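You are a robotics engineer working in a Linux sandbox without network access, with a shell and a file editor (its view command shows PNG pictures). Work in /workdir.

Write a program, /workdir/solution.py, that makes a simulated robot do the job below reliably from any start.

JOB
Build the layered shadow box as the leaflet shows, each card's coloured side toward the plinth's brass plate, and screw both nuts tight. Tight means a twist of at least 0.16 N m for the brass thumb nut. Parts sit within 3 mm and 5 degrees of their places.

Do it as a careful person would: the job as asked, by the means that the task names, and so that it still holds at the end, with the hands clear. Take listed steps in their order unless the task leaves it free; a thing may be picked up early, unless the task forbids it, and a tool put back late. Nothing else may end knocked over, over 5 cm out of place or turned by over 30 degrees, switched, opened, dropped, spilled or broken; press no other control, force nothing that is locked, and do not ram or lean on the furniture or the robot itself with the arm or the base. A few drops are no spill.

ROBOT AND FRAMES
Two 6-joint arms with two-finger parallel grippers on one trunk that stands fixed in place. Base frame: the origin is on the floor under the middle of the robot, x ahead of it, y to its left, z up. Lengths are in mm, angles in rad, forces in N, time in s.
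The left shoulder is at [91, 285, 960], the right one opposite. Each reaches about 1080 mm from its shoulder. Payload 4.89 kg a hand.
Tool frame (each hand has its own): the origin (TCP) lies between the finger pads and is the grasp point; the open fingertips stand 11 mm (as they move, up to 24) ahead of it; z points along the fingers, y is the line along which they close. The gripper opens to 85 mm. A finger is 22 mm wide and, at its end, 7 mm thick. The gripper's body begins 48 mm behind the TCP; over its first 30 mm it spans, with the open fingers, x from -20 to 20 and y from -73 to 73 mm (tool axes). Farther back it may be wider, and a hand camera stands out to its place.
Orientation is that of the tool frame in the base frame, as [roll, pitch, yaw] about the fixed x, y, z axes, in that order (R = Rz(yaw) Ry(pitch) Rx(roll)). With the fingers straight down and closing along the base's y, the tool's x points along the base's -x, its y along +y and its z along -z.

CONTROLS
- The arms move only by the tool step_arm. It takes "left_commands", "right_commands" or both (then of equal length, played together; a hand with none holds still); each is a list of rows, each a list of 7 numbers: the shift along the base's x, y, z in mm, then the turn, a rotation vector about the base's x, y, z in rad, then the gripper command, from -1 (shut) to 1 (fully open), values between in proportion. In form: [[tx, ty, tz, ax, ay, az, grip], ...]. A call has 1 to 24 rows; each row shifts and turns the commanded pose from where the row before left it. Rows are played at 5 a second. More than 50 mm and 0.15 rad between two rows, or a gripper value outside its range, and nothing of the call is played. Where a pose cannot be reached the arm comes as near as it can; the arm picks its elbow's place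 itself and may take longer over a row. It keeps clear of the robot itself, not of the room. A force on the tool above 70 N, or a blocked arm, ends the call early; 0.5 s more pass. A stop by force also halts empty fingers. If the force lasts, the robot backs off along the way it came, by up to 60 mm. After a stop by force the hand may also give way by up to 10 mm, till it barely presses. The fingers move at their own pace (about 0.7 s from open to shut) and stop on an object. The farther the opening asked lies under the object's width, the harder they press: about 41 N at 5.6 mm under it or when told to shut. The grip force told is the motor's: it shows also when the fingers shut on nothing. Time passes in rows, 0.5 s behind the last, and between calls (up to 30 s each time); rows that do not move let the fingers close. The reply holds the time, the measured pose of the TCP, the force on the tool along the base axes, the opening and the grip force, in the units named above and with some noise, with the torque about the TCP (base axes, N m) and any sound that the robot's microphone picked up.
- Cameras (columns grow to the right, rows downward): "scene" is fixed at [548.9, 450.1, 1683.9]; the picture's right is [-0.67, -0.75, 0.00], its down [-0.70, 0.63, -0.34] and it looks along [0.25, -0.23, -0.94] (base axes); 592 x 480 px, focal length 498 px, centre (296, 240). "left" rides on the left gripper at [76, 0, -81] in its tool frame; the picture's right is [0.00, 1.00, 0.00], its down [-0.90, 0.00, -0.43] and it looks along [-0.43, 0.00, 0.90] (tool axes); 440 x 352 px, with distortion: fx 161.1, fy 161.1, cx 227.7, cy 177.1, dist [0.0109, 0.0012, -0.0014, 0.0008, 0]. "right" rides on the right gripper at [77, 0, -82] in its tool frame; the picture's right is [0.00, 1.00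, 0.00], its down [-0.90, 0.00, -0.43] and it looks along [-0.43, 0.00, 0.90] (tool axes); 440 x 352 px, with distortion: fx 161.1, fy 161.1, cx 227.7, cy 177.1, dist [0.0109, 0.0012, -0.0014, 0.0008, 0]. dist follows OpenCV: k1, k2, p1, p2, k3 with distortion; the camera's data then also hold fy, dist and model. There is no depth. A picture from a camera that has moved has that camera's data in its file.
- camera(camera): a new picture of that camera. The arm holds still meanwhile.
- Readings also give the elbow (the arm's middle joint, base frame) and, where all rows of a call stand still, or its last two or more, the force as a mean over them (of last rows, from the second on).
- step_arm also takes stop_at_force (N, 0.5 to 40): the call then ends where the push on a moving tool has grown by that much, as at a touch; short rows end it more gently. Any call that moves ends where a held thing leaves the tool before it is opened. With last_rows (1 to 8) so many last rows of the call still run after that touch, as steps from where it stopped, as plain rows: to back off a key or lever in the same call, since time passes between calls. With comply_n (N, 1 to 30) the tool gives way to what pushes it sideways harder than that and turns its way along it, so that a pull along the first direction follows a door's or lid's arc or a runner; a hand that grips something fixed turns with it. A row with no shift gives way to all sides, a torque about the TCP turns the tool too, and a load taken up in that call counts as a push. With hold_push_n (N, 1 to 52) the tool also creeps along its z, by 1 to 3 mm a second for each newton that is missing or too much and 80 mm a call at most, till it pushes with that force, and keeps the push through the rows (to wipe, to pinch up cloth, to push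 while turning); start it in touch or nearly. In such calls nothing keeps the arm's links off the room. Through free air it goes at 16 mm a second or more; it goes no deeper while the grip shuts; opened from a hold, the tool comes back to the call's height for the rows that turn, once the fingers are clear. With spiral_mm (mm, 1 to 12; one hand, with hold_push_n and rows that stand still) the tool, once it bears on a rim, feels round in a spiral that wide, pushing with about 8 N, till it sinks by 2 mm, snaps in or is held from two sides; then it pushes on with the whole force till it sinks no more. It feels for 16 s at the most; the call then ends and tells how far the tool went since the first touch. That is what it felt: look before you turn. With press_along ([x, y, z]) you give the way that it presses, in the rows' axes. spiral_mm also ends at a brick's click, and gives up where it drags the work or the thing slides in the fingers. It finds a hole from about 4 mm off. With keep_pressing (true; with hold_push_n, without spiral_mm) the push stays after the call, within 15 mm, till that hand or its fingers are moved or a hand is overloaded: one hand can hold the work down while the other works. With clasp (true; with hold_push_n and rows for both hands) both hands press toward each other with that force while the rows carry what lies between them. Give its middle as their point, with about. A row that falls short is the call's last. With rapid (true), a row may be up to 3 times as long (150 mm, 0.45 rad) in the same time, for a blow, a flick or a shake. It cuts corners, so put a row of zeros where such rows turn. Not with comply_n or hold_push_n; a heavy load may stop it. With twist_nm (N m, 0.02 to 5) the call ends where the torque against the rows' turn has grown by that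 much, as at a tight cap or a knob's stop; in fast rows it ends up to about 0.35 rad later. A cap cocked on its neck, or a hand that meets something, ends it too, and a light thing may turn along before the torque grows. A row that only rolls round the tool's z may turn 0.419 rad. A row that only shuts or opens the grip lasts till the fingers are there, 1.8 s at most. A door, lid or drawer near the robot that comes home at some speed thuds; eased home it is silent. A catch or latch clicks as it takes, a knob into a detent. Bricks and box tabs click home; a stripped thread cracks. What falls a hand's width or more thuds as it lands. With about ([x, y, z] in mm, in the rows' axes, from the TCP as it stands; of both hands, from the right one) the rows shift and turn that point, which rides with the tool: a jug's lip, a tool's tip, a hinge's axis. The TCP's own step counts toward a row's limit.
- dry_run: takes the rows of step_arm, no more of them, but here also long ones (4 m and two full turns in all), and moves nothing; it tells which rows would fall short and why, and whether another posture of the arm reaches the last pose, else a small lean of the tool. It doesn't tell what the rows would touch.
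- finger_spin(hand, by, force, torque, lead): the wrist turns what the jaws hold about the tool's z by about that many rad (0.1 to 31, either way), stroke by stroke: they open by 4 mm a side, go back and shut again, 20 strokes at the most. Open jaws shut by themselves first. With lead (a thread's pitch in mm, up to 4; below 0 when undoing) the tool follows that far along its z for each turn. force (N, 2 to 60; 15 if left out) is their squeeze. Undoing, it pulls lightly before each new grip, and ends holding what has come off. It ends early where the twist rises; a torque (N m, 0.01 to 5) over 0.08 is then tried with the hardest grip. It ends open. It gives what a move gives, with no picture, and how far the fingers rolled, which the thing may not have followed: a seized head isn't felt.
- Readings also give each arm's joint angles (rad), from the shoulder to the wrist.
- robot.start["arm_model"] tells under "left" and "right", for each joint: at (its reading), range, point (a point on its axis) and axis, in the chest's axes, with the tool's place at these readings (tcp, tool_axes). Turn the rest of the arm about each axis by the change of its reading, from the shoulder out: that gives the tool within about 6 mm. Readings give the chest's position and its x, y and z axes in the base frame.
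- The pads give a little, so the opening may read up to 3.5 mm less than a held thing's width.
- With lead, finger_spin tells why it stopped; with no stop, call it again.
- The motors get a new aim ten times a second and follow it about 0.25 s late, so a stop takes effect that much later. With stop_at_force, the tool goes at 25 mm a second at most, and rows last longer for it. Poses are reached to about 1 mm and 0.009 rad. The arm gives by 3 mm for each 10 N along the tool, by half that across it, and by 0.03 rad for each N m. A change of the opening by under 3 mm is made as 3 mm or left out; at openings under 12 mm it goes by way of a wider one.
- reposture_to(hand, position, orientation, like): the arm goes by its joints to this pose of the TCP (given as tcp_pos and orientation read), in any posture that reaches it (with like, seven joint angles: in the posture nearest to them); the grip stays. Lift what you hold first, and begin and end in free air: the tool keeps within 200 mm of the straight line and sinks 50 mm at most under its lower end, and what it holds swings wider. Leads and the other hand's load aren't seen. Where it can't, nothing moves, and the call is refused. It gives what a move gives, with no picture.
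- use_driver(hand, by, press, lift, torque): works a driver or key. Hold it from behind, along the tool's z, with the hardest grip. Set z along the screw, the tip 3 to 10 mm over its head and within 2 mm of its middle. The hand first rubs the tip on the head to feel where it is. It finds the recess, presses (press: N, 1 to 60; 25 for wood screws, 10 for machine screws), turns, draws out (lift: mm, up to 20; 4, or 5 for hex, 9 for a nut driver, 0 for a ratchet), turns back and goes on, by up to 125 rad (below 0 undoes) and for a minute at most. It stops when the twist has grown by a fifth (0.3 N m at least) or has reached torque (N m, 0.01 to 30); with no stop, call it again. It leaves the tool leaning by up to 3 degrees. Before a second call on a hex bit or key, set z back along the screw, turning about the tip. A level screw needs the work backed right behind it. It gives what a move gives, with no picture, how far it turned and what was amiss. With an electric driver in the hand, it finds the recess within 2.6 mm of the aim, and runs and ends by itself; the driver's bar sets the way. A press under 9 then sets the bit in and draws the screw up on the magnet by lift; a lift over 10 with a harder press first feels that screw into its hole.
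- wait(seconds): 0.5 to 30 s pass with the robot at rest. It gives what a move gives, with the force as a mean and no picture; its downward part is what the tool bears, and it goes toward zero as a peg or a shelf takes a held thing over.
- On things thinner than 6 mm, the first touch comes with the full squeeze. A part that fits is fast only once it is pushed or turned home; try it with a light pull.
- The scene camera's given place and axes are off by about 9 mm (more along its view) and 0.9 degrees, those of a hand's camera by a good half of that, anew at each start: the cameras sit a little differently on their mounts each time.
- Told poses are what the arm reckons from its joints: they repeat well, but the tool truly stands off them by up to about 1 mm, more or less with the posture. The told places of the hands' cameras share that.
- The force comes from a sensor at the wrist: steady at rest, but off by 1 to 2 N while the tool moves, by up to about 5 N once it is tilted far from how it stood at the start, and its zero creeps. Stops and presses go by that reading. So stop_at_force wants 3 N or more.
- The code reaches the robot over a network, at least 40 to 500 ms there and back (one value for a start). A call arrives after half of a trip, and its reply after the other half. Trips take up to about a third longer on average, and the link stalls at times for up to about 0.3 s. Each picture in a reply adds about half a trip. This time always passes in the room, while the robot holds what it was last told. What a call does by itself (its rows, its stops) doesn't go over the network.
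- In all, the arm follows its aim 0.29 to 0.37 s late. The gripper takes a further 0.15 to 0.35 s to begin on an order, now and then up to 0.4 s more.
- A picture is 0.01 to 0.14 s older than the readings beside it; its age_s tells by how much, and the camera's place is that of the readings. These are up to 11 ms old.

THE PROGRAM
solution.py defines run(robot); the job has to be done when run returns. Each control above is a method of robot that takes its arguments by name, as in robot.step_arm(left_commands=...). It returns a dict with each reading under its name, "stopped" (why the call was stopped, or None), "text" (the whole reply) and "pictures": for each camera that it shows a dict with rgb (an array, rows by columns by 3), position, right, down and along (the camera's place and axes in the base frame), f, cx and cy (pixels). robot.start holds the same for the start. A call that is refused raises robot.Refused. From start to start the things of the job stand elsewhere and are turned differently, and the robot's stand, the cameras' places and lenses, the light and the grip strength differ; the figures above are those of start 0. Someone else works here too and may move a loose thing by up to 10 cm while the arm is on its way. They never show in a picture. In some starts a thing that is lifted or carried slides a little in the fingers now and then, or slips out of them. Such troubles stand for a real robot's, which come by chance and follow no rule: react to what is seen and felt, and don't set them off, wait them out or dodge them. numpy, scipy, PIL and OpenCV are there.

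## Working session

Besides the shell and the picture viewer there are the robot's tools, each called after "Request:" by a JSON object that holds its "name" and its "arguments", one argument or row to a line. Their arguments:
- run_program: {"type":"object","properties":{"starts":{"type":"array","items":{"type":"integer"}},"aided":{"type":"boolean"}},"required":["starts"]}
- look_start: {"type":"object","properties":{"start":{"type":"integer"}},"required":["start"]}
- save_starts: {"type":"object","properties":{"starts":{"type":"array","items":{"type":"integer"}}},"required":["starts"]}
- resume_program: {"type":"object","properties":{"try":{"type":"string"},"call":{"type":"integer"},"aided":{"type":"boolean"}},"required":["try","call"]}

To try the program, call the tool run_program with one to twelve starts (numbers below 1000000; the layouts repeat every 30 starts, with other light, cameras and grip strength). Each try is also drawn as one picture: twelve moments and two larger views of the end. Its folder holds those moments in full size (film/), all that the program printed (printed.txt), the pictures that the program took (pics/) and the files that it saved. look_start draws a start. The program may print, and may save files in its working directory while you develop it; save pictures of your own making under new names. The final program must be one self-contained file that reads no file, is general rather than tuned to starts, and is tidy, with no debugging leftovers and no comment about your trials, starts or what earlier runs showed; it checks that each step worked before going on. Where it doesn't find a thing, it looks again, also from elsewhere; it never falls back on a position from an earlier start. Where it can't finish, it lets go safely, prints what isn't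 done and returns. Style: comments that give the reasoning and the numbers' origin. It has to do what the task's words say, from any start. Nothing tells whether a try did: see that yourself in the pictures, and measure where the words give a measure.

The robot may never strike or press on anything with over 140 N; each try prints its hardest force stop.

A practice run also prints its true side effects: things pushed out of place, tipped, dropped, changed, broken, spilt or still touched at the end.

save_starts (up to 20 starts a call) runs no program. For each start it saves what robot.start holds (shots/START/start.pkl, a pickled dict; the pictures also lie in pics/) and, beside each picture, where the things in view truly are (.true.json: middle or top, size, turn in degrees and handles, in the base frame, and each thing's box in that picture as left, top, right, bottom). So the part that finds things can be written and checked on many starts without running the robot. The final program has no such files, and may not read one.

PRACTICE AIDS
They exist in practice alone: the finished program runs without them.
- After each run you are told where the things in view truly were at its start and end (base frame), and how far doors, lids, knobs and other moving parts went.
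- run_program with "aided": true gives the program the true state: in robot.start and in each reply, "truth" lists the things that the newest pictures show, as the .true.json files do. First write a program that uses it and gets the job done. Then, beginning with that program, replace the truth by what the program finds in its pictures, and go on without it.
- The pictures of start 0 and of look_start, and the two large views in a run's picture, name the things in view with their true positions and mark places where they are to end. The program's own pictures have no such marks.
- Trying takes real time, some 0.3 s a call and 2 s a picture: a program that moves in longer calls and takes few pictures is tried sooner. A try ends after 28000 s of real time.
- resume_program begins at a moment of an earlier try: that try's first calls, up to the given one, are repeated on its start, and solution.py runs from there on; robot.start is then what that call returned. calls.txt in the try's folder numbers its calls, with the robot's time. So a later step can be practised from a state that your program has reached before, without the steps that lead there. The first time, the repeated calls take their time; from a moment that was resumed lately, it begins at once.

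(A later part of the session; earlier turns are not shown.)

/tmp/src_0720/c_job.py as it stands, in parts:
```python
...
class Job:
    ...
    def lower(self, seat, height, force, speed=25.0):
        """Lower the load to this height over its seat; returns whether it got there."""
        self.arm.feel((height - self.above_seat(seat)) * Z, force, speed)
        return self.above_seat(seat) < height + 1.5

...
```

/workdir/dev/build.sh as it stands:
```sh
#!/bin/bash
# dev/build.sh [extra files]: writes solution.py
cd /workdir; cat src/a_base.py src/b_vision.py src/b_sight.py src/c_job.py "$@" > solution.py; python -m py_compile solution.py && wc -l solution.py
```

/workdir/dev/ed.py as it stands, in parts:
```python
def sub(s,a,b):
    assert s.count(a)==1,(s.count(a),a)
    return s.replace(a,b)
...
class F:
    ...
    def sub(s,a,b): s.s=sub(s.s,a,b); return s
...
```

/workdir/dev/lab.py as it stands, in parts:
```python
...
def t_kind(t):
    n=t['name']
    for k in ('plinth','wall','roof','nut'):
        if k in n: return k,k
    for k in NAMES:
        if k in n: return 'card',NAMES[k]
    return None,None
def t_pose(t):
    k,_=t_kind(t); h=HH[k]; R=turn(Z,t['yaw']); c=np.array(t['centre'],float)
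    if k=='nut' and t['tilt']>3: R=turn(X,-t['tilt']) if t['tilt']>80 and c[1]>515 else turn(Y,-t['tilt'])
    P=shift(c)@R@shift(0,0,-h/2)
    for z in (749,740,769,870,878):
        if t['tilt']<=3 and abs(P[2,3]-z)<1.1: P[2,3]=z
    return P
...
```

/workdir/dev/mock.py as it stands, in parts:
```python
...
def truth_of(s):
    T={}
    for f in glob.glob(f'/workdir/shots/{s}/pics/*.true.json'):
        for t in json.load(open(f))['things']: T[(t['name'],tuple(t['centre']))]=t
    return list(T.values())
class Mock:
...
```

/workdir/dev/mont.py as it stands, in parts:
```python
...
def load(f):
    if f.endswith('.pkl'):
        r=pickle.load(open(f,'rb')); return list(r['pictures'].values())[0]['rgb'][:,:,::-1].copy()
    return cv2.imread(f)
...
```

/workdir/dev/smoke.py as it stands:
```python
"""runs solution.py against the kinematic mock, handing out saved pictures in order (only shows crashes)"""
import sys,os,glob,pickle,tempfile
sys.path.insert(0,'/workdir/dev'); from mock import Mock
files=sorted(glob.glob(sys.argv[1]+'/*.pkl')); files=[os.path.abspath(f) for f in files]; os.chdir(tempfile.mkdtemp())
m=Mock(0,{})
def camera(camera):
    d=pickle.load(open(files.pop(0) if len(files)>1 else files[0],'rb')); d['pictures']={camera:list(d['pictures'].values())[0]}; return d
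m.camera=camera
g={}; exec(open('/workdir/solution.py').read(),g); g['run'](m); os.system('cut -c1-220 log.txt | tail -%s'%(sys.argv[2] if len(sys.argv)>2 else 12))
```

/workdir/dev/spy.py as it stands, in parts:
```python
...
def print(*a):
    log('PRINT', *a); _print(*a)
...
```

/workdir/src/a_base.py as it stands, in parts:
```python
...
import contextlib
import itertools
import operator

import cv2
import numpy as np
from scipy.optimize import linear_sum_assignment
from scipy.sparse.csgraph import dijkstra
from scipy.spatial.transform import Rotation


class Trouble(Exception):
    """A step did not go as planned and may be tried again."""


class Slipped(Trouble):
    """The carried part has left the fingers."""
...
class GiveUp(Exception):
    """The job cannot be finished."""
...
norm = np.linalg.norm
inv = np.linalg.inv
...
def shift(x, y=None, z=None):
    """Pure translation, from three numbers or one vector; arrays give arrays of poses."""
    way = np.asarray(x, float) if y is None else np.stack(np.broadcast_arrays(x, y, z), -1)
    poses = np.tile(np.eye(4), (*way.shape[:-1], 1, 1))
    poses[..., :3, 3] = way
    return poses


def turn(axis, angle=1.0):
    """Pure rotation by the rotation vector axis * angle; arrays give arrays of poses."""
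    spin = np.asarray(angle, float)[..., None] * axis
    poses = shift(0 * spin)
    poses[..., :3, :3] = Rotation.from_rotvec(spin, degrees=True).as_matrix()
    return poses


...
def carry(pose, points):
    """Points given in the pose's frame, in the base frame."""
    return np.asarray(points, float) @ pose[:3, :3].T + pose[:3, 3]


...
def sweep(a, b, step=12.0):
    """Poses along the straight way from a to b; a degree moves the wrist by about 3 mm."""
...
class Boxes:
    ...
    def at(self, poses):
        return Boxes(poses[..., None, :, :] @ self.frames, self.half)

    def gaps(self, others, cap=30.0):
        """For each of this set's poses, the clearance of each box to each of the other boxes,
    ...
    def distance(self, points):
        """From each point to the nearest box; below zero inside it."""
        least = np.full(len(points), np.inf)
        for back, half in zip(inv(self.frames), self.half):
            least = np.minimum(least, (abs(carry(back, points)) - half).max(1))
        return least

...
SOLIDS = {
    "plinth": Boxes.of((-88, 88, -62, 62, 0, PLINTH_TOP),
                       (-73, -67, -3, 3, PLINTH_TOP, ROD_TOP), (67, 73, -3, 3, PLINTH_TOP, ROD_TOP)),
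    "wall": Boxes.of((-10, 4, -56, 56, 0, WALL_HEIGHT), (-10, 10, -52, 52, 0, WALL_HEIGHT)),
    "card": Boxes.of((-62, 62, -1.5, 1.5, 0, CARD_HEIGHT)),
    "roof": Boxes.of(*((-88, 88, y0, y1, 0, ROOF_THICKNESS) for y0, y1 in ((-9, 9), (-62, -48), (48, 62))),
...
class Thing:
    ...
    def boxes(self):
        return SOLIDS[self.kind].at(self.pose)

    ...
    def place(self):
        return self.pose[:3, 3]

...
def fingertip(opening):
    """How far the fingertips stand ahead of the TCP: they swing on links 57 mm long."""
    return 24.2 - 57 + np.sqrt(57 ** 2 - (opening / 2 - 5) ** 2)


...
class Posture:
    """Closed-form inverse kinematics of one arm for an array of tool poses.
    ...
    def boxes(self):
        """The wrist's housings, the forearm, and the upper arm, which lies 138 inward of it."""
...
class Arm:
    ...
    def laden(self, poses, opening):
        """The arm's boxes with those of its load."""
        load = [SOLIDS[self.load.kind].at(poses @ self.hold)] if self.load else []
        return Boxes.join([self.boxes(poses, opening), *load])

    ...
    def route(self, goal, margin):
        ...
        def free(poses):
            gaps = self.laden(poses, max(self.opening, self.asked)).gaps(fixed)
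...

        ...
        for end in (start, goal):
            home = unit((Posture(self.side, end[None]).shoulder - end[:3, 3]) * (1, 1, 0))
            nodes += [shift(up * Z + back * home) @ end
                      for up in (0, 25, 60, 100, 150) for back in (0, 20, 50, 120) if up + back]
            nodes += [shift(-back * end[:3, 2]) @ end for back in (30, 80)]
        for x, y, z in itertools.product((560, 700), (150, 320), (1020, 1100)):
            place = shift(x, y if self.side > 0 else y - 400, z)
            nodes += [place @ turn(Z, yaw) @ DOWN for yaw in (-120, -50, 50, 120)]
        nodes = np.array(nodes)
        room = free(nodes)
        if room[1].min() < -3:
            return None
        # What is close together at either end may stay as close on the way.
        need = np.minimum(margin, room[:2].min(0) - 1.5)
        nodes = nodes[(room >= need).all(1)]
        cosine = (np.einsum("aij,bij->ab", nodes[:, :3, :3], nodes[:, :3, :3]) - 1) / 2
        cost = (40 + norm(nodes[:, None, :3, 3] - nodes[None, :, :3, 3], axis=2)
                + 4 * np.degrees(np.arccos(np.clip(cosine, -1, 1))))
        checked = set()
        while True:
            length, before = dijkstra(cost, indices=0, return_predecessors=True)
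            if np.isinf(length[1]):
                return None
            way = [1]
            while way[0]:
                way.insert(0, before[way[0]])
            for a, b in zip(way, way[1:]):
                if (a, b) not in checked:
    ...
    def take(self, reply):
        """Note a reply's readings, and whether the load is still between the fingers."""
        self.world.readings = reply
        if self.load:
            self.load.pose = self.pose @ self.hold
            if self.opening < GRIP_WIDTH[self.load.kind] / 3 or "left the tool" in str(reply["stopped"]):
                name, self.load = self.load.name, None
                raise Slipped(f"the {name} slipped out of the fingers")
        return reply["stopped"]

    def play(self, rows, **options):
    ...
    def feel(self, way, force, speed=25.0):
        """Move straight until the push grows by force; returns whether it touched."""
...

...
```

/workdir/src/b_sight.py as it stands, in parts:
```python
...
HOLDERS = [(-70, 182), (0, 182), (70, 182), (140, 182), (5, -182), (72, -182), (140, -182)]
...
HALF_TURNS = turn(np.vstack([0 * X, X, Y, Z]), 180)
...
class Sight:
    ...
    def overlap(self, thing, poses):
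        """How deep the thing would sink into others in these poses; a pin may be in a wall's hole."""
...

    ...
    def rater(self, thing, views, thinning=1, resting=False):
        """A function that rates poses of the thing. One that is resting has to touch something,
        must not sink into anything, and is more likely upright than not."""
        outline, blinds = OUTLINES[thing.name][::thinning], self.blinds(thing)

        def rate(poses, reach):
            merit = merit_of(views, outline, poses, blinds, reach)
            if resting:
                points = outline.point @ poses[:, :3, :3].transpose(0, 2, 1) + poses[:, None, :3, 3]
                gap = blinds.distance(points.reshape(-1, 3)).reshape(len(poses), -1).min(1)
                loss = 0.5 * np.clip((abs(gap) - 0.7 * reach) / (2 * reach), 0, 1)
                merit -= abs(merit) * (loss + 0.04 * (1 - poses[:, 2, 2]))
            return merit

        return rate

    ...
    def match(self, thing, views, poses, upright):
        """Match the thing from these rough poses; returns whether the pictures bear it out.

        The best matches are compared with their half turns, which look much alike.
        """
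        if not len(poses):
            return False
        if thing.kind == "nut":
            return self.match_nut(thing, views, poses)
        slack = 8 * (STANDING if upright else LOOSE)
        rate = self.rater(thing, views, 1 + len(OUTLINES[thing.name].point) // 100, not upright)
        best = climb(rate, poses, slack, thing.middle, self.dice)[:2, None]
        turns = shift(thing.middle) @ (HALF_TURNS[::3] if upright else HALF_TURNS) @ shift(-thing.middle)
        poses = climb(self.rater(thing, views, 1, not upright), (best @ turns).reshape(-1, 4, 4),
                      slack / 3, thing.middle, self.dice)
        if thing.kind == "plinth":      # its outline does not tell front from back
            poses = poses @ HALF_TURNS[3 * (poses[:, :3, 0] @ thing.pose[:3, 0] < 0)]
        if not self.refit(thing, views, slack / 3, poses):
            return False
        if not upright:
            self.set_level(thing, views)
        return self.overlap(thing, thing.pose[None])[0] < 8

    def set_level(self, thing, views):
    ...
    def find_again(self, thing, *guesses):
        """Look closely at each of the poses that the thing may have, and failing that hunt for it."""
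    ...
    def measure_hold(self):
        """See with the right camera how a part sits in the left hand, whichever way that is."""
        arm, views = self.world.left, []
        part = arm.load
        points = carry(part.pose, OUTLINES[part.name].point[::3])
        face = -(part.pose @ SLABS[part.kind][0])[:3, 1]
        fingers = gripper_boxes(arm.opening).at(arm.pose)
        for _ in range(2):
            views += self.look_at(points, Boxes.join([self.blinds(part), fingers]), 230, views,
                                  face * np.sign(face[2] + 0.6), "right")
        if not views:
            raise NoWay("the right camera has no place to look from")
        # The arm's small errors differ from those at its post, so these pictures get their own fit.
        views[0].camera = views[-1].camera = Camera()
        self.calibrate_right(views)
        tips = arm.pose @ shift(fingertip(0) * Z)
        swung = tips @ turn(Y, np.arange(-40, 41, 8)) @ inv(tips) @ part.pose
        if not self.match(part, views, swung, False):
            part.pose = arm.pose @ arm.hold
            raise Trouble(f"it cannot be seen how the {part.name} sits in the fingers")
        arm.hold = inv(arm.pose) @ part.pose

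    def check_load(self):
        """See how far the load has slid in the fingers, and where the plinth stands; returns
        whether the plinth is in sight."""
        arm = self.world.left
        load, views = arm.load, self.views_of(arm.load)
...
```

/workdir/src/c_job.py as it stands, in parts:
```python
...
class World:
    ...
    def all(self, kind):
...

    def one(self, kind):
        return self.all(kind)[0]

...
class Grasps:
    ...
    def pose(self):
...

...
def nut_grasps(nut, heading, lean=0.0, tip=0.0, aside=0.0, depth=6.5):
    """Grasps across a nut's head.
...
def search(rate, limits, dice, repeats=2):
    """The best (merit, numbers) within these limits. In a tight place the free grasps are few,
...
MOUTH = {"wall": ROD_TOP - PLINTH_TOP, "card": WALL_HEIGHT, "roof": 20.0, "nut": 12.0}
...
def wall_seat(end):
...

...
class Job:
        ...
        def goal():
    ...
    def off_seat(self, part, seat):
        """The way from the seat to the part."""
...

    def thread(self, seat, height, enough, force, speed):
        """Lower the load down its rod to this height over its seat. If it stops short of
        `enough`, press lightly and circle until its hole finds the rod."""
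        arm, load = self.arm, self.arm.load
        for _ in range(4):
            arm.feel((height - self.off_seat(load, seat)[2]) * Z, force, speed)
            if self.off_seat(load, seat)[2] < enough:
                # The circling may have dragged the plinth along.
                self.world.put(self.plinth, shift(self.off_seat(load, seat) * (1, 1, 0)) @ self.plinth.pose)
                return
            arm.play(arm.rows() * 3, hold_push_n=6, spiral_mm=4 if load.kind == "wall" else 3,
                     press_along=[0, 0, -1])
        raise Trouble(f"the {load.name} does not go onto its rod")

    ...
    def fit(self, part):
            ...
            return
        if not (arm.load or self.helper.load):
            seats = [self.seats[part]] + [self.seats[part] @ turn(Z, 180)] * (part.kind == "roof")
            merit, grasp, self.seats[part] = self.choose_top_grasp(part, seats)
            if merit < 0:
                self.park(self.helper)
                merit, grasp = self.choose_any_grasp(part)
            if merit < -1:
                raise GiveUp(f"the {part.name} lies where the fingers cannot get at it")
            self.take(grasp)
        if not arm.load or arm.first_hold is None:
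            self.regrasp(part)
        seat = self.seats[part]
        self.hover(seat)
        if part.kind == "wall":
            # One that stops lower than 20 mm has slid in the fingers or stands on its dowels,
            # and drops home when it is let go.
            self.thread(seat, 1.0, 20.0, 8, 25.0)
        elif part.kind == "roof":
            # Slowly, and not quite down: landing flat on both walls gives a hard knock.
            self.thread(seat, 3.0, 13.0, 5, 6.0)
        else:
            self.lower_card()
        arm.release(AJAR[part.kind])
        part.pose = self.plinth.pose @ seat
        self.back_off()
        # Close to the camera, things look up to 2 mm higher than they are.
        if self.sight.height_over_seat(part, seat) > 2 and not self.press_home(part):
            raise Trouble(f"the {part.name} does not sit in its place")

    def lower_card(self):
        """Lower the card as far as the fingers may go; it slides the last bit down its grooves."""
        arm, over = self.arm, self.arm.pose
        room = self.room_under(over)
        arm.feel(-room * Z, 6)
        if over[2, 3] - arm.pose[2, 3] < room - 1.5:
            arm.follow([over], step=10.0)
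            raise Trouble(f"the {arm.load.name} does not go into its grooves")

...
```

```bash
cd /workdir; ls runs/022_start229/film | head -20; tail -5 runs/022_start229/printed.txt | cut -c1-300; tail -3 runs/022_start235/printed.txt | cut -c1-300; grep -h "slipped\|left the tool" runs/01[0-8]_*/log.txt | cut -c1-160 | sort | uniq -c | sort -rn | head -40; cat /tmp/m.py
```

```text
00_0s.png
01_11s.png
02_29s.png
03_71s.png
04_91s.png
05_105s.png
06_128s.png
07_157s.png
08_194s.png
09_226s.png
10_258s.png
11_275s.png
Looking for it, because the wall was dropped.
Stopped, because the wall is nowhere to be seen. Not fitted: wall, wall, yellow card, pink card, purple card, blue card, green card, black card, clear pane, roof, nut, nut.
Looking for it, because the wall was dropped.
Stopped, because the wall is nowhere to be seen. Not fitted: wall, wall, yellow card, pink card, purple card, blue card, green card, black card, clear pane, roof, nut, nut.
      4 PRINT Trying again, because the wall slipped out of the fingers.
      2 PRINT Trying again, because the yellow card slipped out of the fingers.
      2 PRINT Trying again, because the pink card slipped out of the fingers.
      1 the second wall: the wall slipped out of the fingers
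      1 the green card: the green card slipped out of the fingers
      1 the clear pane: the clear pane slipped out of the fingers
      1 the black card: the black card slipped out of the fingers
      1 PRINT Trying again, because the nut slipped out of the fingers.
      1 PRINT Trying again, because the green card slipped out of the fingers.
      1 PRINT Stopped, because the left arm was stopped in row 6 (left hand): the held thing left the tool; the commanded pose is now the measured one. Not fitted: wall
      1   ## slip wall call t 84.6..86.3 from [719.1  73.  890.1] at [725.5 119.6 924.5] stopped in row 4 (left hand): the held thing left the tool; the commanded pose 
      1   ## slip green card call t 238.4..240.0 from [859.7 534.3 857. ] at [859.4 534.5 883.2] stopped in row 4 (left hand): the held thing left the tool; the command
      1   ## slip clear pane call t 296.1..297.8 from [860.6  76.3 856.5] at [860.7  76.4 882.1] stopped in row 4 (left hand): the held thing left the tool; the command
      1   ## slip black card call t 299.5..302.2 from [720.2 432.3 882.8] at [826.8 249.6 985.7] stopped in row 10 (left hand): the held thing left the tool; the comman
      1    t=97.5 stopped: stopped in row 5 (left hand): the held thing left the tool; the commanded pose is now the  tcp [656.9  76.8 884.3]
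      1    t=519.8 stopped: stopped in row 13 (left hand): the held thing left the tool; the commanded pose is now the tcp [670.3 308.1 806.1]
      1    t=347.8 stopped: stopped in row 4 (left hand): the held thing left the tool; the commanded pose is now the  tcp [845.5 533.6 985.1]
      1    t=320.4 stopped: stopped in row 10 (left hand): the held thing left the tool; the commanded pose is now the tcp [802.5 264.7 894.4]
      1    t=283.7 stopped: stopped in row 11 (left hand): the held thing left the tool; the commanded pose is now the tcp [882.3 254.6 941.3]
      1    t=240.8 stopped: stopped in row 8 (left hand): the held thing left the tool; the commanded pose is now the  tcp [806.5 309.7 899. ]
      1    t=227.4 stopped: stopped in row 4 (left hand): the held thing left the tool; the commanded pose is now the  tcp [795.2 172.7 877.8]
      1    t=162.4 stopped: stopped in row 5 (left hand): the held thing left the tool; the commanded pose is now the  tcp [726.5  72.6 965.8]
      1    t=134.9 stopped: stopped in row 10 (left hand): the held thing left the tool; the commanded pose is now the tcp [853.1 326.3 963.7]
      1    t=112.2 stopped: stopped in row 6 (left hand): the held thing left the tool; the commanded pose is now the  tcp [838.8 271.2 930.8]
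import sys,glob,pickle,cv2,numpy as np
ims=[]
for a in sys.argv[2:]:
    run,n=a.split(':')
    for k in n.split(','):
        f=glob.glob(f'/workdir/runs/{run}/{int(k):03d}_*.pkl')[0]; d=pickle.load(open(f,'rb')); im=list(d['pictures'].values())[0]['rgb'][...,::-1].copy()
        cv2.putText(im,f'{run[-3:]}:{k}',(4,14),0,.5,(0,255,255),1); ims.append(im)
c=int(sys.argv[1])
while len(ims)%c: ims.append(0*ims[0])
cv2.imwrite('/tmp/v.png',np.vstack([np.hstack(ims[i:i+c]) for i in range(0,len(ims),c)]))
```

```bash
cd /workdir; python -c "
import cv2,numpy as np
ims=[cv2.resize(cv2.imread(f),None,fx=.75,fy=.75) for f in ['runs/022_start229/film/04_91s.png','runs/022_start229/film/05_105s.png']]
print(ims[0].shape); cv2.imwrite('/tmp/v.png',np.hstack(ims))"
```

```text
(300, 480, 3)
```

View /tmp/v.png

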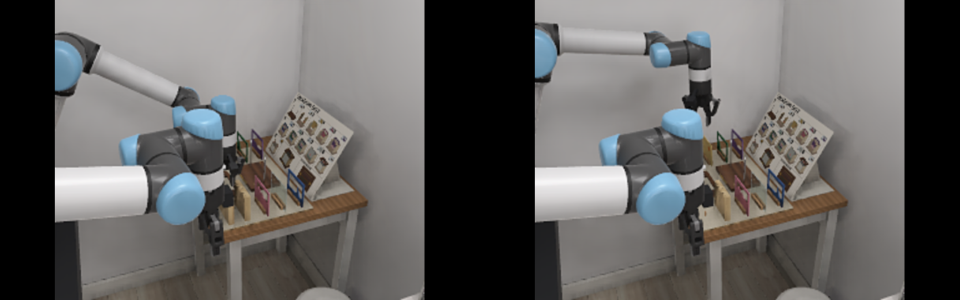

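```bash
cd /workdir; cat dev/mock.py; cat dev/mockall.sh; sed -n 1,200p dev/stub_sight.py | head -70
```

```text
"""kinematic mock robot, for testing the planning offline"""
import sys,pickle,json,glob,time,numpy as np
from scipy.spatial.transform import Rotation as Rot
def truth_of(s):
    T={}
    for f in glob.glob(f'/workdir/shots/{s}/pics/*.true.json'):
        for t in json.load(open(f))['things']: T[(t['name'],tuple(t['centre']))]=t
    return list(T.values())
class Mock:
    class Refused(Exception): pass
    def __init__(s,n,g):
        s.start=pickle.load(open(f'/workdir/shots/{n}/start.pkl','rb')); s.start['truth']=truth_of(n); s.st={k:v for k,v in s.start.items() if k!='pictures'}; s.g=g; s.calls=0; s.width=None
    def step_arm(s,left_commands=None,right_commands=None,**k):
        s.calls+=1; st=dict(s.st)
        for h,rows in(('left',left_commands),('right',right_commands)):
            if not rows: continue
            assert len(rows)<=24
            p=np.array(st[h+'_tcp_pos'],float); R=Rot.from_euler('xyz',st[h+'_orientation'])
            for r in rows:
                assert np.linalg.norm(r[:3])<=50 and np.linalg.norm(r[3:6])<=.15 and -1<=r[6]<=1
                p+=r[:3]; R=Rot.from_rotvec(r[3:6])*R
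            st[h+'_tcp_pos']=list(p); st[h+'_orientation']=list(R.as_euler('xyz')); w=42.5*(rows[-1][6]+1)
            if h=='left':
                if w>0: s.held=None
                elif st['left_opening']>0 and s.width: s.held=s.width; s.width=None
                w=max(w,getattr(s,'held',None) or 0)
            st[h+'_opening']=w; st['t']=round(st['t']+len(rows)*.2+.9,1)
        s.st=st; return st
    def finger_spin(s,**k):
        st=dict(s.st); st['stopped']='the twist at the wrist rose to the torque asked for'; st['fingers rolled']=36; s.st['left_opening']=st['left_opening']=35; s.st['t']+=140; return st
if __name__=='__main__':
    g={}; exec(open('/workdir/src/a_base.py').read()+open('/workdir/dev/stub_sight.py').read()+open('/workdir/src/c_job.py').read(),g)
    S=g['Sight']; J=g['Job']; V=len(sys.argv)<3
    S.shot=lambda s,*a:{'truth':s.w.robot.start['truth']}
    def confirm(s,p): s.w.robot.width=g['GRIP_WIDTH'][p.kind]; return True
    S.confirm=confirm; S.check_load=lambda s:(s.w.left.load.kind in('roof','card') and s.w.right.travel(s.watch_pose())) or True; S.height_over_seat=lambda s,p,seat:s.w.built.__setitem__(p,seat) or 0; S.find_nuts=lambda *a:None
    S.find_again=lambda s,p,*a:print('   at',p.name,p.place,round(g['tilt_of'](p.pose)),len(s.w.built),end='')
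    S.calibrate_right=lambda s,v:s.w.right.travel(s.watch_pose())
    _grip=J.grip
    def grip(s,a,gr):
        _grip(s,a,gr)
        if V: print(f"  t={s.world.readings['t']} {a.load.name} tcp {a.pose[:3,3]} z {a.pose[:3,2]*10} x {a.pose[:3,0]} spare {a.spare(a.pose[None])}")
    J.grip=grip; g['print']=lambda *a:None if '##' in a[0] else print(' |',a[0].replace('The shadow box is built and both nuts are tight.','OK'),end='')
    for n in sys.argv[1:]:
        t=time.time(); m=Mock(int(n),g); print('== start',n,end=''); g['run'](m); print(' | sim',m.st['t'],'calls',m.calls,'cpu',round(time.time()-t,1))
#!/bin/bash
export OMP_NUM_THREADS=1 OPENBLAS_NUM_THREADS=1; cd /tmp
python /workdir/dev/mock.py $(seq 0 14) > /tmp/o0 2>&1 & python /workdir/dev/mock.py $(seq 15 29) > /tmp/o1 2>&1; wait; cat /tmp/o0 /tmp/o1 | grep -v "| OK | sim" | sed "s/|   !![^|]*//g"; cat /tmp/o0 /tmp/o1 | grep -c "| OK | sim"

import pickle
_print=print
def print(*a):
    with open('log.txt','a') as f: _print(*a,file=f)
    if str(a[0]).startswith('Stopped'): _print(*a)
_take=Arm.take
def take(self,reply):
    load=self.load; t0=self.world.readings['t']; p0=self.pose[:3,3]
    try: return _take(self,reply)
    except Slipped:
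        print(f"  ## slip {load.name} call t {t0}..{reply['t']} from {p0} at {self.pose[:3,3]} {reply['stopped']}"); raise
    finally:
        if self.load and self.hand=='left' and 'truth' in reply:
            c=[t for t in reply['truth'] if t_kind(t)[1]==load.name]; h={'wall':101,'card':100,'roof':38,'nut':15}[load.kind]; mid=carry(load.pose,(0,0,h/2))
            if c:
                t=min(c,key=lambda t:norm(t['centre']-mid)); off=self.pose[:3,:3].T@(t['centre']-mid); dt=t['tilt']-tilt_of(load.pose)
                key=np.r_[off,dt]
                if norm(key-getattr(self,'key',0))>2.2: print(f"  ## inhand t {reply['t']} {load.name} off(tool) {off} tilt {t['tilt']} vs {tilt_of(load.pose):.1f} tcp {self.pose[:3,3]}"); self.key=key
        elif self.hand=='left': self.key=0
Arm.take=take
np.set_printoptions(precision=1,suppress=True,linewidth=200)
NAMES={'yellow':'yellow card','pink':'pink card','purple':'purple card','blue':'blue card','green':'green card','black':'black card','pane':'clear pane'}
def t_kind(t):
    n=t['name']
    for k in ('plinth','wall','roof','nut'):
        if k in n: return k,k
    for k in NAMES:
        if k in n: return 'card',NAMES[k]
    return None,None
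def t_pose(t):
    k,_=t_kind(t); h={'plinth':141,'wall':101,'card':100,'roof':38,'nut':15}[k]
    R=turn(Z,t['yaw'])
    c=np.array(t['centre'],float)
    if k=='nut' and t['tilt']>3:
        R=turn(X,-t['tilt']) if t['tilt']>80 and c[1]>515 else turn(Y,-t['tilt'])
    P=shift(c)@R@shift(0,0,-h/2)
    if t['tilt']<=3 and abs(P[2,3]-749)<1.1: P[2,3]=749
    if t['tilt']<=3 and abs(P[2,3]-740)<1.1: P[2,3]=740
    return P
CAMERA=shift(76,0,-81)@frame(np.zeros(3),(-.431,0,.902),Y)
def aim(eye,target,up,above=15):
    """tool pose with the camera at eye and target `above` degrees over the picture's middle"""
    ahead=unit(np.asarray(target,float)-eye)
    return frame(eye,ahead,np.cross(ahead,up))@turn(X,-above)@inv(CAMERA)
class Sight:
    def __init__(s,world):
        s.w=world; s.n=0; s.seen={}; s.truth=list(world.robot.start.get('truth',[]))
        orig=world.robot.step_arm
    def shot(s,tag,cam='left'):
        r=s.w.robot.camera(camera=cam)
        d=dict(r); d['state']={k:v for k,v in s.w.readings.items() if k not in('pictures','text','truth')}
        d['things']=[(t.name,t.kind,t.pose.copy()) for t in s.w.things]; d['load']=s.w.left.load.name if s.w.left.load else None; d['hold']=s.w.left.hold
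        pickle.dump(d,open(f'{s.n:03d}_{tag}_{cam}.pkl','wb')); s.n+=1
        s.truth=r['truth']; s.watch(); return r
    def match(s,th,truth=None):
        c=[t for t in (truth or s.truth) if t_kind(t)[1]==th.name]
        if th.kind in('wall','nut'):
            o=[x for x in s.w.all(th.kind) if x is not th]
            c=[t for t in c if not any(norm(t_pose(t)[:3,3]-x.place)<12 for x in o)]
        return min(c,key=lambda t:norm(t_pose(t)[:3,3]-th.place)) if c else None
    def watch(s):
        for th in s.w.things:
            if th.kind in('plinth','wall','card','roof','nut') and th is not s.w.left.load:
                t=s.match(th)
                if t is None: continue
                key=(tuple(t['centre']),t['tilt'])
                if norm(t_pose(t)[:3,3]-th.place)>3 and s.seen.get(th)!=key:
                    print(f"  !! t={s.w.readings['t']} {th.name} expected {th.place} is",t['centre'],t['yaw'],t['tilt'])
                s.seen[th]=key
```

```bash
cd /workdir; cat > /tmp/rt.py <<'E'
import sys; sys.path.insert(0,'/workdir/dev')
src=open('/workdir/dev/mock.py').read().replace("    for n in sys.argv[1:]:","""    V=False; A=g['Arm']; _f=A.follow
    def follow(s,poses,step=36.):
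        if s.load and step==36. and np.linalg.norm(poses[-1][:3,3]-s.pose[:3,3])>30: print('\\n',s.load.name,*[f"{(p@s.hold)[:3,3].round()}/{g['yaw_of'](p):.0f}" for p in [s.pose]+poses],end='')
        _f(s,poses,step)
    A.follow=follow
    for n in sys.argv[1:]:""")
exec(src)
E
python /tmp/rt.py 0 19 13 | sed 's/\. / /g; s/\.\]/]/g'
```

```text
== start 0
 wall [659  73 789]/-90 [642  83 849]/-90 [855 322 906]/180
 wall [719  73 789]/-90 [740 222 906]/180 [855 188 906]/180 |   !! t=77.3 wall expected [855 188 769] is |   !! t=77.3 wall expected [855 322 769] is
 yellow card [790 437 775]/90 [780 280 946]/90 [897 255 886]/90
 pink card [795  73 775]/90 [795  73 875]/90 [863 259 911]/90 [883 255 886]/90
 purple card [930 437 775]/90 [910 437 925]/90 [869 255 886]/90
 blue card [928  73 775]/-91 [910  80 875]/-91 [855 255 911]/-90 [855 255 886]/-90
 green card [860 437 775]/90 [840 437 925]/90 [841 255 886]/90
 black card [720 437 775]/90 [778 266 886]/90 [827 255 886]/90
 clear pane [862  73 775]/90 [752 121 875]/90 [813 255 886]/90
 roof [694 255 779]/90 [738 279 906]/90 [855 255 906]/90
 nut [635 559 765]/74 [708 330 993]/-130 [670 255 774]/-41   at nut [670 255 749] 0 10
 nut [670 255 774]/-180 [736 339 899]/180 [855 325 899]/180
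 nut [822 420 774]/-171 [802 420 774]/-171 [670 255 774]/-178   at nut [670 255 749] 0 11
 nut [670 255 774]/180 [807 199 924]/180 [855 185 899]/180 | OK | sim 660.6 calls 162 cpu 29.0
== start 19
 wall [659 173 789]/-90 [700 320 924]/-130 [855 422 906]/180
 wall [719 173 789]/-90 [806 296 931]/180 [855 288 906]/180 |   !! t=77.5 wall expected [855 288 769] is |   !! t=77.5 wall expected [855 422 769] is
 yellow card [790 537 775]/90 [777 365 886]/90 [847 359 911]/90 [897 355 886]/90
 pink card [795 173 775]/90 [795 173 875]/90 [863 357 911]/90 [883 355 886]/90
 purple card [930 537 775]/90 [880 530 925]/90 [869 355 886]/90
 blue card [930 173 775]/90 [911 178 875]/90 [855 355 911]/90 [855 355 886]/90
 green card [860 537 775]/90 [840 534 925]/90 [841 355 886]/90
 black card [720 537 775]/90 [777 359 886]/90 [827 355 886]/90
 clear pane [862 173 775]/90 [747 208 875]/90 [813 355 886]/90
 roof [694 355 779]/90 [735 365 906]/90 [855 355 906]/90
 nut [682 505 774]/-164 [735 424 899]/180 [855 425 899]/180
 nut [608 549 771]/-179 [670 355 774]/-180   at nut [670 355 749] 0 11
 nut [670 355 774]/-170 [806 293 924]/180 [855 285 899]/180 | OK | sim 625.8 calls 150 cpu 20.3
== start 13
 wall [659 123 789]/-90 [793 389 931]/176 [843 387 906]/176
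 wall [719 123 789]/-90 [814 257 966]/176 [833 253 906]/176 |   !! t=78.1 wall expected [833.3 253.2 769 ] is |   !! t=78.1 wall expected [842.7 386.8 769 ] is
 yellow card [790 487 775]/90 [740 483 925]/90 [796 323 886]/-94
 pink card [795 123 775]/90 [776 130 925]/90 [810 322 886]/-94
 purple card [930 487 775]/90 [880 483 875]/90 [774 327 946]/-94 [824 321 886]/-94
 blue card [930 123 775]/90 [883 139 875]/90 [837 305 912]/-94 [838 320 886]/-94
 green card [860 487 775]/90 [810 483 925]/90 [852 319 886]/-94
 black card [720 487 775]/90 [720 487 875]/90 [816 324 946]/-94 [866 318 886]/-94
 clear pane [862 123 775]/90 [862 123 875]/90 [880 317 911]/-94 [880 317 886]/-94
 roof [694 305 779]/90 [694 305 929]/90 [838 320 906]/-94
 nut [624 534 774]/86 [670 305 774]/-119   at nut [670 305 749] 0 10
 nut [670 305 774]/180 [723 394 899]/-180 [843 390 899]/-180
 nut [687 549 774]/-93 [670 305 774]/126   at nut [670 305 749] 0 11
 nut [670 305 774]/180 [716 276 899]/-180 [833 250 899]/-180 | OK | sim 723.3 calls 175 cpu 22.3
```

```bash
cd /workdir; cp -r src /tmp/src_022; cat dev/ed.py; cat > /tmp/e1.py <<'E'
exec(open('/workdir/dev/ed.py').read())
with F('c_job') as f:
    f.sub('''    def thread(self, seat, height, enough, force, speed):
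        """Lower the load down its rod to this height over its seat. If it stops short of
        `enough`, press lightly and circle until its hole finds the rod."""
        arm, load = self.arm, self.arm.load
        for _ in range(4):
            arm.feel((height - self.off_seat(load, seat)[2]) * Z, force, speed)
            if self.off_seat(load, seat)[2] < enough:
''','''    def lower(self, seat, height, force, speed=25.0):
        """Lower the load to this height over its seat, or until it touches.

        The joints' play lets the tool stray by 2 mm as it starts to sink. So it is steered
        back between short steps, down to where the load meets its rod or its grooves.
        """
        arm, load = self.arm, self.arm.load
        for _ in range(6):
            off = self.off_seat(load, seat)
            if off[2] > MOUTH[load.kind] + 1 and arm.feel(-off * (1, 1, 0) - 4 * Z, force, speed):
                return
        arm.feel((height - self.off_seat(load, seat)[2]) * Z, force, speed)

    def thread(self, seat, height, enough, force, speed):
        """Lower the load down its rod to this height over its seat. If it stops short of
        `enough`, press lightly and circle until its hole finds the rod."""
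        arm, load = self.arm, self.arm.load
        for _ in range(4):
            self.lower(seat, height, force, speed)
            if self.off_seat(load, seat)[2] < enough:
''')
    f.sub('''            self.lower_card()
''','''            self.lower_card(seat)
''')
    f.sub('''    def lower_card(self):''','''    def lower_card(self, seat):''')
    f.sub('''        arm.feel(-room * Z, 6)
''','''        self.lower(seat, self.off_seat(arm.load, seat)[2] - room, 6)
''')
with F('b_sight') as f:
    f.sub('''            raise Trouble(f"it cannot be seen how the {part.name} sits in the fingers")
        arm.hold = inv(arm.pose) @ part.pose
''','''            raise Trouble(f"it cannot be seen how the {part.name} sits in the fingers")
        holds = inv(arm.pose) @ part.pose[None]
        if part.name in ("clear pane", "roof"):     # their outlines are the same after any half turn
            holds = holds @ shift(part.middle) @ HALF_TURNS @ shift(-part.middle)
        arm.hold = holds[np.argmin(norm((holds - arm.hold)[:, :3, :3], axis=(1, 2)))]
        part.pose = arm.pose @ arm.hold
''')
    f.sub('''        must not sink into anything, and is more likely upright than not."""
''','''        must not sink into anything, and is more likely upright than not. It is not taken to lie
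        flat on the leaflet, whose drawings can pass for any outline."""
''')
    f.sub('''                merit -= abs(merit) * (loss + 0.04 * (1 - poses[:, 2, 2]))
''','''                loss += self.world.one("leaflet").boxes.distance((poses @ shift(thing.middle))[:, :3, 3]) < 15
                merit -= abs(merit) * (loss + 0.04 * (1 - poses[:, 2, 2]))
''')
    f.sub('''        return self.overlap(thing, thing.pose[None])[0] < 8
''','''        off_leaflet = self.world.one("leaflet").boxes.distance(carry(thing.pose, [thing.middle]))[0]
        return self.overlap(thing, thing.pose[None])[0] < 8 and off_leaflet > 10
''')
with F('a_base') as f:
    f.sub('''        nodes = np.array(nodes)
        room = free(nodes)
''','''        for pose in sweep(start, goal, 90.0)[1:-1]:
            level = max(start[2, 3], goal[2, 3]) - pose[2, 3]
            nodes += [shift(out, 0, level + up) @ pose for out in (-40, 0, 40) for up in (0, 25)]
        nodes = np.array(nodes)
        room = free(nodes)
''')
    f.sub('''        checked = set()
''','''        if self.load:
            # Should the load slip, it had better fall a short way and far from the table's edge.
            x, y, z = carry(inv(self.world.one("table").pose), (nodes @ self.hold)[:, :3, 3]).T
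            risk = z / 200 + np.maximum(z + 50 - np.minimum(x + 200, y + 280), 0) / 50
            cost *= 1 + risk[:, None] + risk
        checked = set()
''')
E
python /tmp/e1.py; python /tmp/rt.py 0 19 13 | sed 's/\. / /g; s/\.\]/]/g'
```

```text
def sub(s,a,b):
    assert s.count(a)==1,(s.count(a),a)
    return s.replace(a,b)
def cut(s,a,b,new):
    i=s.index(a); j=s.index(b,i); return s[:i]+new+s[j:]
class F:
    def __init__(s,n): s.p=f'/workdir/src/{n}.py'; s.s=open(s.p).read()
    def sub(s,a,b): s.s=sub(s.s,a,b); return s
    def cut(s,a,b,new): s.s=cut(s.s,a,b,new); return s
    def __enter__(s): return s
    def __exit__(s,t,*a):
        if t is None: open(s.p,'w').write(s.s)
== start 0
 wall [659  73 789]/-90 [642  83 789]/-90 [835 324 931]/180 [855 322 906]/180
 wall [719  73 789]/-90 [701  82 789]/-90 [792 169 906]/-165 [855 188 906]/180 |   !! t=86.1 wall expected [855 188 769] is |   !! t=86.1 wall expected [855 322 769] is
 yellow card [790 437 775]/90 [790 437 875]/90 [861 316 911]/90 [897 255 886]/90
 pink card [795  73 775]/90 [750  94 835]/90 [814 194 911]/90 [863 259 911]/90 [883 255 886]/90
 purple card [930 437 775]/90 [910 437 875]/90 [910 376 886]/90 [869 255 886]/90
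 blue card [928  73 775]/-91 [928  73 800]/-91 [919 194 911]/-90 [855 255 886]/-90
 green card [860 437 775]/90 [840 437 875]/90 [814 376 886]/90 [841 255 886]/90
 black card [720 437 775]/90 [791 316 886]/90 [827 255 886]/90
 clear pane [862  73 775]/90 [752 121 800]/90 [789 194 886]/90 [813 255 886]/90
 roof [694 255 779]/90 [738 279 906]/90 [855 255 906]/90
 nut [635 559 765]/74 [681 522 774]/60 [708 330 993]/-130 [670 255 774]/-41   at nut [670 255 749] 0 10
 nut [670 255 774]/-180 [793 302 924]/-180 [855 325 899]/180
 nut [822 420 774]/-171 [802 420 774]/-171 [670 255 774]/-178   at nut [670 255 749] 0 11
 nut [670 255 774]/180 [807 199 924]/180 [855 185 899]/180 | OK | sim 710.3 calls 205 cpu 33.4
== start 19
 wall [659 173 789]/-90 [641 181 789]/-90 [835 422 931]/180 [855 422 906]/180
 wall [719 173 789]/-90 [700 180 789]/-90 [792 269 906]/-165 [855 288 906]/180 |   !! t=87.1 wall expected [855 288 769] is |   !! t=87.1 wall expected [855 422 769] is
 yellow card [790 537 775]/90 [790 537 875]/90 [861 416 911]/90 [897 355 886]/90
 pink card [795 173 775]/90 [776 179 775]/90 [763 364 886]/90 [863 357 911]/90 [883 355 886]/90
 purple card [930 537 775]/90 [929 416 886]/90 [869 355 886]/90
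 blue card [930 173 775]/90 [930 183 803]/90 [920 294 911]/90 [855 355 886]/90
 green card [860 537 775]/90 [811 530 875]/90 [814 476 886]/90 [841 355 886]/90
 black card [720 537 775]/90 [791 416 886]/90 [827 355 886]/90
 clear pane [862 173 775]/90 [747 208 800]/90 [793 357 886]/90 [813 355 886]/90
 roof [694 355 779]/90 [735 365 906]/90 [855 355 906]/90
 nut [682 505 774]/-164 [808 465 924]/-172 [855 425 899]/180
 nut [608 549 771]/-179 [673 471 776]/-180 [670 355 774]/-180   at nut [670 355 749] 0 11
 nut [670 355 774]/-170 [806 293 924]/180 [855 285 899]/180 | OK | sim 674.9 calls 193 cpu 18.0
== start 13
 wall [659 123 789]/-90 [641 132 789]/-90 [816 349 906]/-171 [843 387 906]/176
 wall [719 123 789]/-90 [755 210 906]/-153 [833 253 906]/176 |   !! t=86.7 wall expected [833.3 253.2 769 ] is |   !! t=86.7 wall expected [842.7 386.8 769 ] is
 yellow card [790 487 775]/90 [830 469 886]/110 [833 359 911]/-133 [776 325 886]/-94 [796 323 886]/-94
 pink card [795 123 775]/90 [776 130 775]/90 [803 234 911]/-172 [810 322 886]/-94
 purple card [930 487 775]/90 [880 483 875]/90 [817 376 911]/-153 [825 331 914]/-94 [824 321 886]/-94
 blue card [930 123 775]/90 [883 233 886]/-172 [837 305 912]/-94 [838 320 886]/-94
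 green card [860 487 775]/90 [818 469 886]/110 [813 413 911]/168 [852 319 886]/-94
 black card [720 487 775]/90 [720 482 805]/90 [776 468 886]/110 [807 431 911]/149 [823 412 911]/168 [866 318 886]/-94
 clear pane [862 123 775]/90 [912 231 886]/-172 [880 317 886]/-94
 roof [694 305 779]/90 [694 305 879]/90 [750 307 906]/110 [814 313 906]/-172 [838 320 906]/-94
 nut [624 534 774]/86 [669 506 774]/105 [675 477 774]/125 [670 305 774]/-119   at nut [670 305 749] 0 10
 nut [670 305 774]/180 [745 362 899]/180 [843 390 899]/-180
 nut [687 549 774]/-93 [670 305 774]/126   at nut [670 305 749] 0 11
 nut [670 305 774]/180 [739 268 899]/180 [833 250 899]/-180 | OK | sim 770.3 calls 219 cpu 33.2
```

```bash
cd /workdir; cat > /tmp/e2.py <<'E'
exec(open('/workdir/dev/ed.py').read())
with F('a_base') as f:
    f.sub('''        """The arm's boxes with those of its load."""
        load = [SOLIDS[self.load.kind].at(poses @ self.hold)] if self.load else []
''','''        """The arm's boxes with those of its load, which may have slid down in the fingers."""
        load = [SOLIDS[self.load.kind].at(shift(-slide * Z) @ poses @ self.hold)
                for slide in (0, 6) if self.load]
''')
with F('c_job') as f:
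    f.sub('''                raise GiveUp(f"the {part.name} lies where the fingers cannot get at it")
''','''                self.sight.find_again(part)     # something else may have passed for it
                raise Trouble(f"the fingers cannot get at the {part.name}")
''')
E
python /tmp/e2.py; dev/build.sh dev/spy.py; python dev/smoke.py runs/018_start184 4 2>&1 | tail -5; dev/mockall.sh
```

```text
2500 solution.py
t=86 #24 match False wall [658.4  72.6 799.5] yaw -0.0 tilt 0.0 | err [-196.6 -115.4  -19.5] yaw 90.0 tilt 0 sup 0.23  (9s)
t=86 #24 find_again raised wall [658.4  72.6 799.5] yaw -0.0 tilt 0.0 | err [-196.6 -115.4  -19.5] yaw 90.0 tilt 0 sup 0.23  (128s)
PRINT Stopped, because the wall is nowhere to be seen. Not fitted: wall, wall, yellow card, pink card, purple card, blue card, green card, black card, clear pane, roof, nut, nut.
Trying again, because the fingers closed to 0.0 mm on the wall.
Stopped, because the wall is nowhere to be seen. Not fitted: wall, wall, yellow card, pink card, purple card, blue card, green card, black card, clear pane, roof, nut, nut.
Still running in the background as job /tmp/bash_jobs.1000/41fc679ae75b (pid 10567).
```

```bash
cd /workdir; tail -4 /tmp/bash_jobs.1000/41fc679ae75b/stdout | cut -c1-250; cat > /tmp/l6.py <<'E'
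import sys; sys.path.insert(0,'/workdir/dev')
exec(open('/workdir/dev/lab.py').read())
from mock import Mock, truth_of
m=Mock(6,{}); J=Job(m); w=J.world
T=[Thing(t_kind(t)[1],t_kind(t)[0],t_pose(t)) for t in truth_of(6) if t_kind(t)[0]]
print([(t['name'],t['centre'],t['tilt']) for t in truth_of(6) if t_kind(t)[0] in('nut',None,'plinth')])
B=shift(790,255,749)
w.things=T+[Thing('board','board',B)]+[Thing('holder','holder',B@shift(x,yy,0)@turn(Z,-90)) for x,yy in HOLDERS]+[Thing('table','table',B@shift(0,0,-9)),Thing('leaflet','leaflet',B@shift(188.5,0,-9)@turn(Y,-60))]
w.things=[t for t in w.things if t.kind not in('card','wall','roof')]
nut=max(w.all('nut'),key=lambda n:n.place[0]); arm=J.arm
def rate(*n):
    g=nut_grasps(nut,*n); return J.rate([g.pose],g.opening,nut)
for k in range(3):
    merit,n=search(rate,((-20, 380), (-170, 170), (-15, 15), (-6, 6), (2, 7.5)),J.dice)
    g=nut_grasps(nut,*n); P=Posture(1,g.pose[None]); print(merit,n,'z',g.pose[:3,2],'x',g.pose[:3,0],'wrist',P.wrist,P.stretch,P.roll,P.fold,P.skew,P.centre)
    for t in w.things:
        if t is not nut:
            gp=arm.boxes(g.pose[None],g.opening).gaps(t.boxes,10)[0]
            if gp.min()<5: print('   ',t.name,[(int(i),int(j),round(gp[i,j],1)) for i,j in zip(*np.nonzero(gp<5))])
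E
python /tmp/l6.py
```

```text
Trying again, because the fingers closed to 0.0 mm on the wall.
Stopped, because the wall is nowhere to be seen. Not fitted: wall, wall, yellow card, pink card, purple card, blue card, green card, black card, clear pane, roof, nut, nut.
== start 6 | Stopped, because a nut lies where the fingers cannot get at it. Not fitted: nut, nut. | sim 343.2 calls 164 cpu 28.5
29
[('weighted plinth', [855.0, 255.0, 820.0], 0), ('brass thumb nut', [1017.0, 530.0, 747.0], 0), ('brass thumb nut', [902.0, 475.0, 756.0], 0)]
-9.491950670708409 [117.03  55.44  13.93  -4.22   2.  ] z [ 0.67  0.5  -0.55] x [0.25 0.55 0.8 ] wrist [[763.34 517.78 818.52]] [724.06] [146.83] [93.3] [23.17] [[841.31 401.   898.6 ]]
    plinth [(15, 0, np.int64(3))]
    nut [(10, 0, np.int64(4))]
    holder [(14, 0, np.int64(-3)), (14, 1, np.int64(-3)), (15, 0, np.int64(-7)), (15, 1, np.int64(-3))]
    holder [(12, 0, np.int64(-1)), (12, 1, np.int64(0))]
    table [(0, 0, np.int64(-1)), (1, 0, np.int64(2))]
    leaflet [(6, 0, np.int64(-6)), (7, 0, np.int64(-8)), (9, 0, np.int64(2))]
-6.1468128778199045 [155.46  31.92  15.    -5.36   5.86] z [ 0.27  0.51 -0.82] x [-0.05  0.86  0.51] wrist [[838.   516.93 928.07]] [784.67] [104.37] [41.37] [27.71] [[946.61 403.32 965.82]]
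    table [(0, 0, np.int64(-3)), (1, 0, np.int64(1))]
    leaflet [(9, 0, np.int64(-4)), (10, 0, np.int64(-5))]
-7.60756289733154 [157.4   29.43  14.61   0.21   3.45] z [ 0.25  0.48 -0.84] x [-0.07  0.88  0.48] wrist [[841.49 518.16 936.32]] [787.99] [102.15] [37.97] [26.03] [[951.4  404.81 970.99]]
    table [(0, 0, np.int64(-3)), (1, 0, np.int64(1))]
    leaflet [(9, 0, np.int64(-6)), (10, 0, np.int64(-5))]
```

View /workdir/shots/6/pics/000_scene.png

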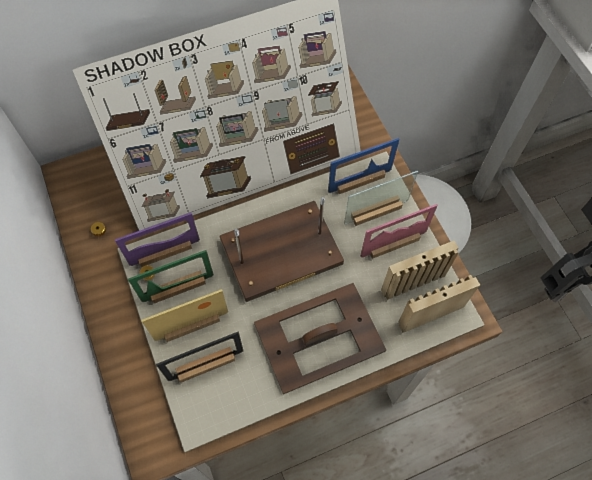

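```bash
cd /workdir; python - <<'E'
s=open('/tmp/l6.py').read()
s=s[:s.index('def rate(*n)')].replace("print([(t['name']","0 and print([(t['name']")+'''
import itertools
w.things+=[Thing('roof','card',shift(x,255,769)@turn(Z,90)) for x in (813,897)]+[Thing('wall','wall',shift(855,255,749)@turn(Z,-90)@wall_seat(e)) for e in(1,-1)]
for op in (85,60):
  def poses(side,*n):
    g=nut_grasps(nut,*n); return g.pose@shift(0,np.sign(side)*(op-32)/2,fingertip(32)-fingertip(op))
  def rate(*n): return J.rate([poses(*n)],op,nut)
  for k in range(3):
    merit,n=search(rate,((-1,1),(-20, 380), (-80, 80), (-40, 40), (-8, 8), (0, 7.5)),J.dice)
    p=poses(*n); P=Posture(1,p[None]); print(op,round(merit,1),n,'z',p[:3,2],'y',p[:3,1],'wrist',P.wrist,P.stretch)
    for t in w.things:
        if t is not nut:
            gp=arm.boxes(p[None],op).gaps(t.boxes,10)[0]
            if gp.min()<5: print('   ',t.name,[(int(i),int(j),int(gp[i,j])) for i,j in zip(*np.nonzero(gp<5))])
'''
open('/tmp/l6b.py','w').write(s)
E
python /tmp/l6b.py
```

```text
85 -1.4 [ -0.99 152.44  34.4    4.09  -7.72   4.01] z [ 0.14  0.55 -0.82] y [ 0.99 -0.15  0.07] wrist [[843.45 516.67 932.09]] [789.89]
    table [(0, 0, 0)]
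    leaflet [(9, 0, 0), (10, 0, 0)]
85 -1.4 [ -0.09 152.17  34.32   4.24  -8.     3.31] z [ 0.15  0.55 -0.82] y [ 0.99 -0.15  0.07] wrist [[842.33 517.11 932.42]] [788.82]
    table [(0, 0, 0)]
    leaflet [(9, 0, 0), (10, 0, 0)]
85 -1.1 [ -0.21 154.1   33.86   5.9   -8.     1.32] z [ 0.15  0.54 -0.83] y [ 0.99 -0.12  0.1 ] wrist [[840.6  516.5  933.49]] [786.99]
    table [(0, 0, 0)]
    leaflet [(9, 0, 0), (10, 0, 1)]
60 -2.5 [ -0.98 158.44  31.67  11.5   -7.77   0.17] z [ 0.19  0.52 -0.83] y [ 0.98 -0.04  0.2 ] wrist [[841.16 515.84 939.16]] [787.29]
    table [(0, 0, -1), (1, 0, 3)]
    leaflet [(9, 0, 0), (10, 0, 0)]
60 -2.2 [ -0.48 157.48  31.34  10.47  -8.     0.22] z [ 0.19  0.51 -0.84] y [ 0.98 -0.06  0.18] wrist [[842.39 517.92 941.78]] [788.7]
    table [(0, 0, 0), (1, 0, 4)]
    leaflet [(9, 0, 0), (10, 0, 0)]
60 -2.4 [ -0.78 157.65  31.16  10.71  -7.67   0.08] z [ 0.19  0.51 -0.84] y [ 0.98 -0.06  0.19] wrist [[841.8  518.13 941.72]] [788.14]
    table [(0, 0, 0), (1, 0, 4)]
    leaflet [(9, 0, 0), (10, 0, 0)]
```

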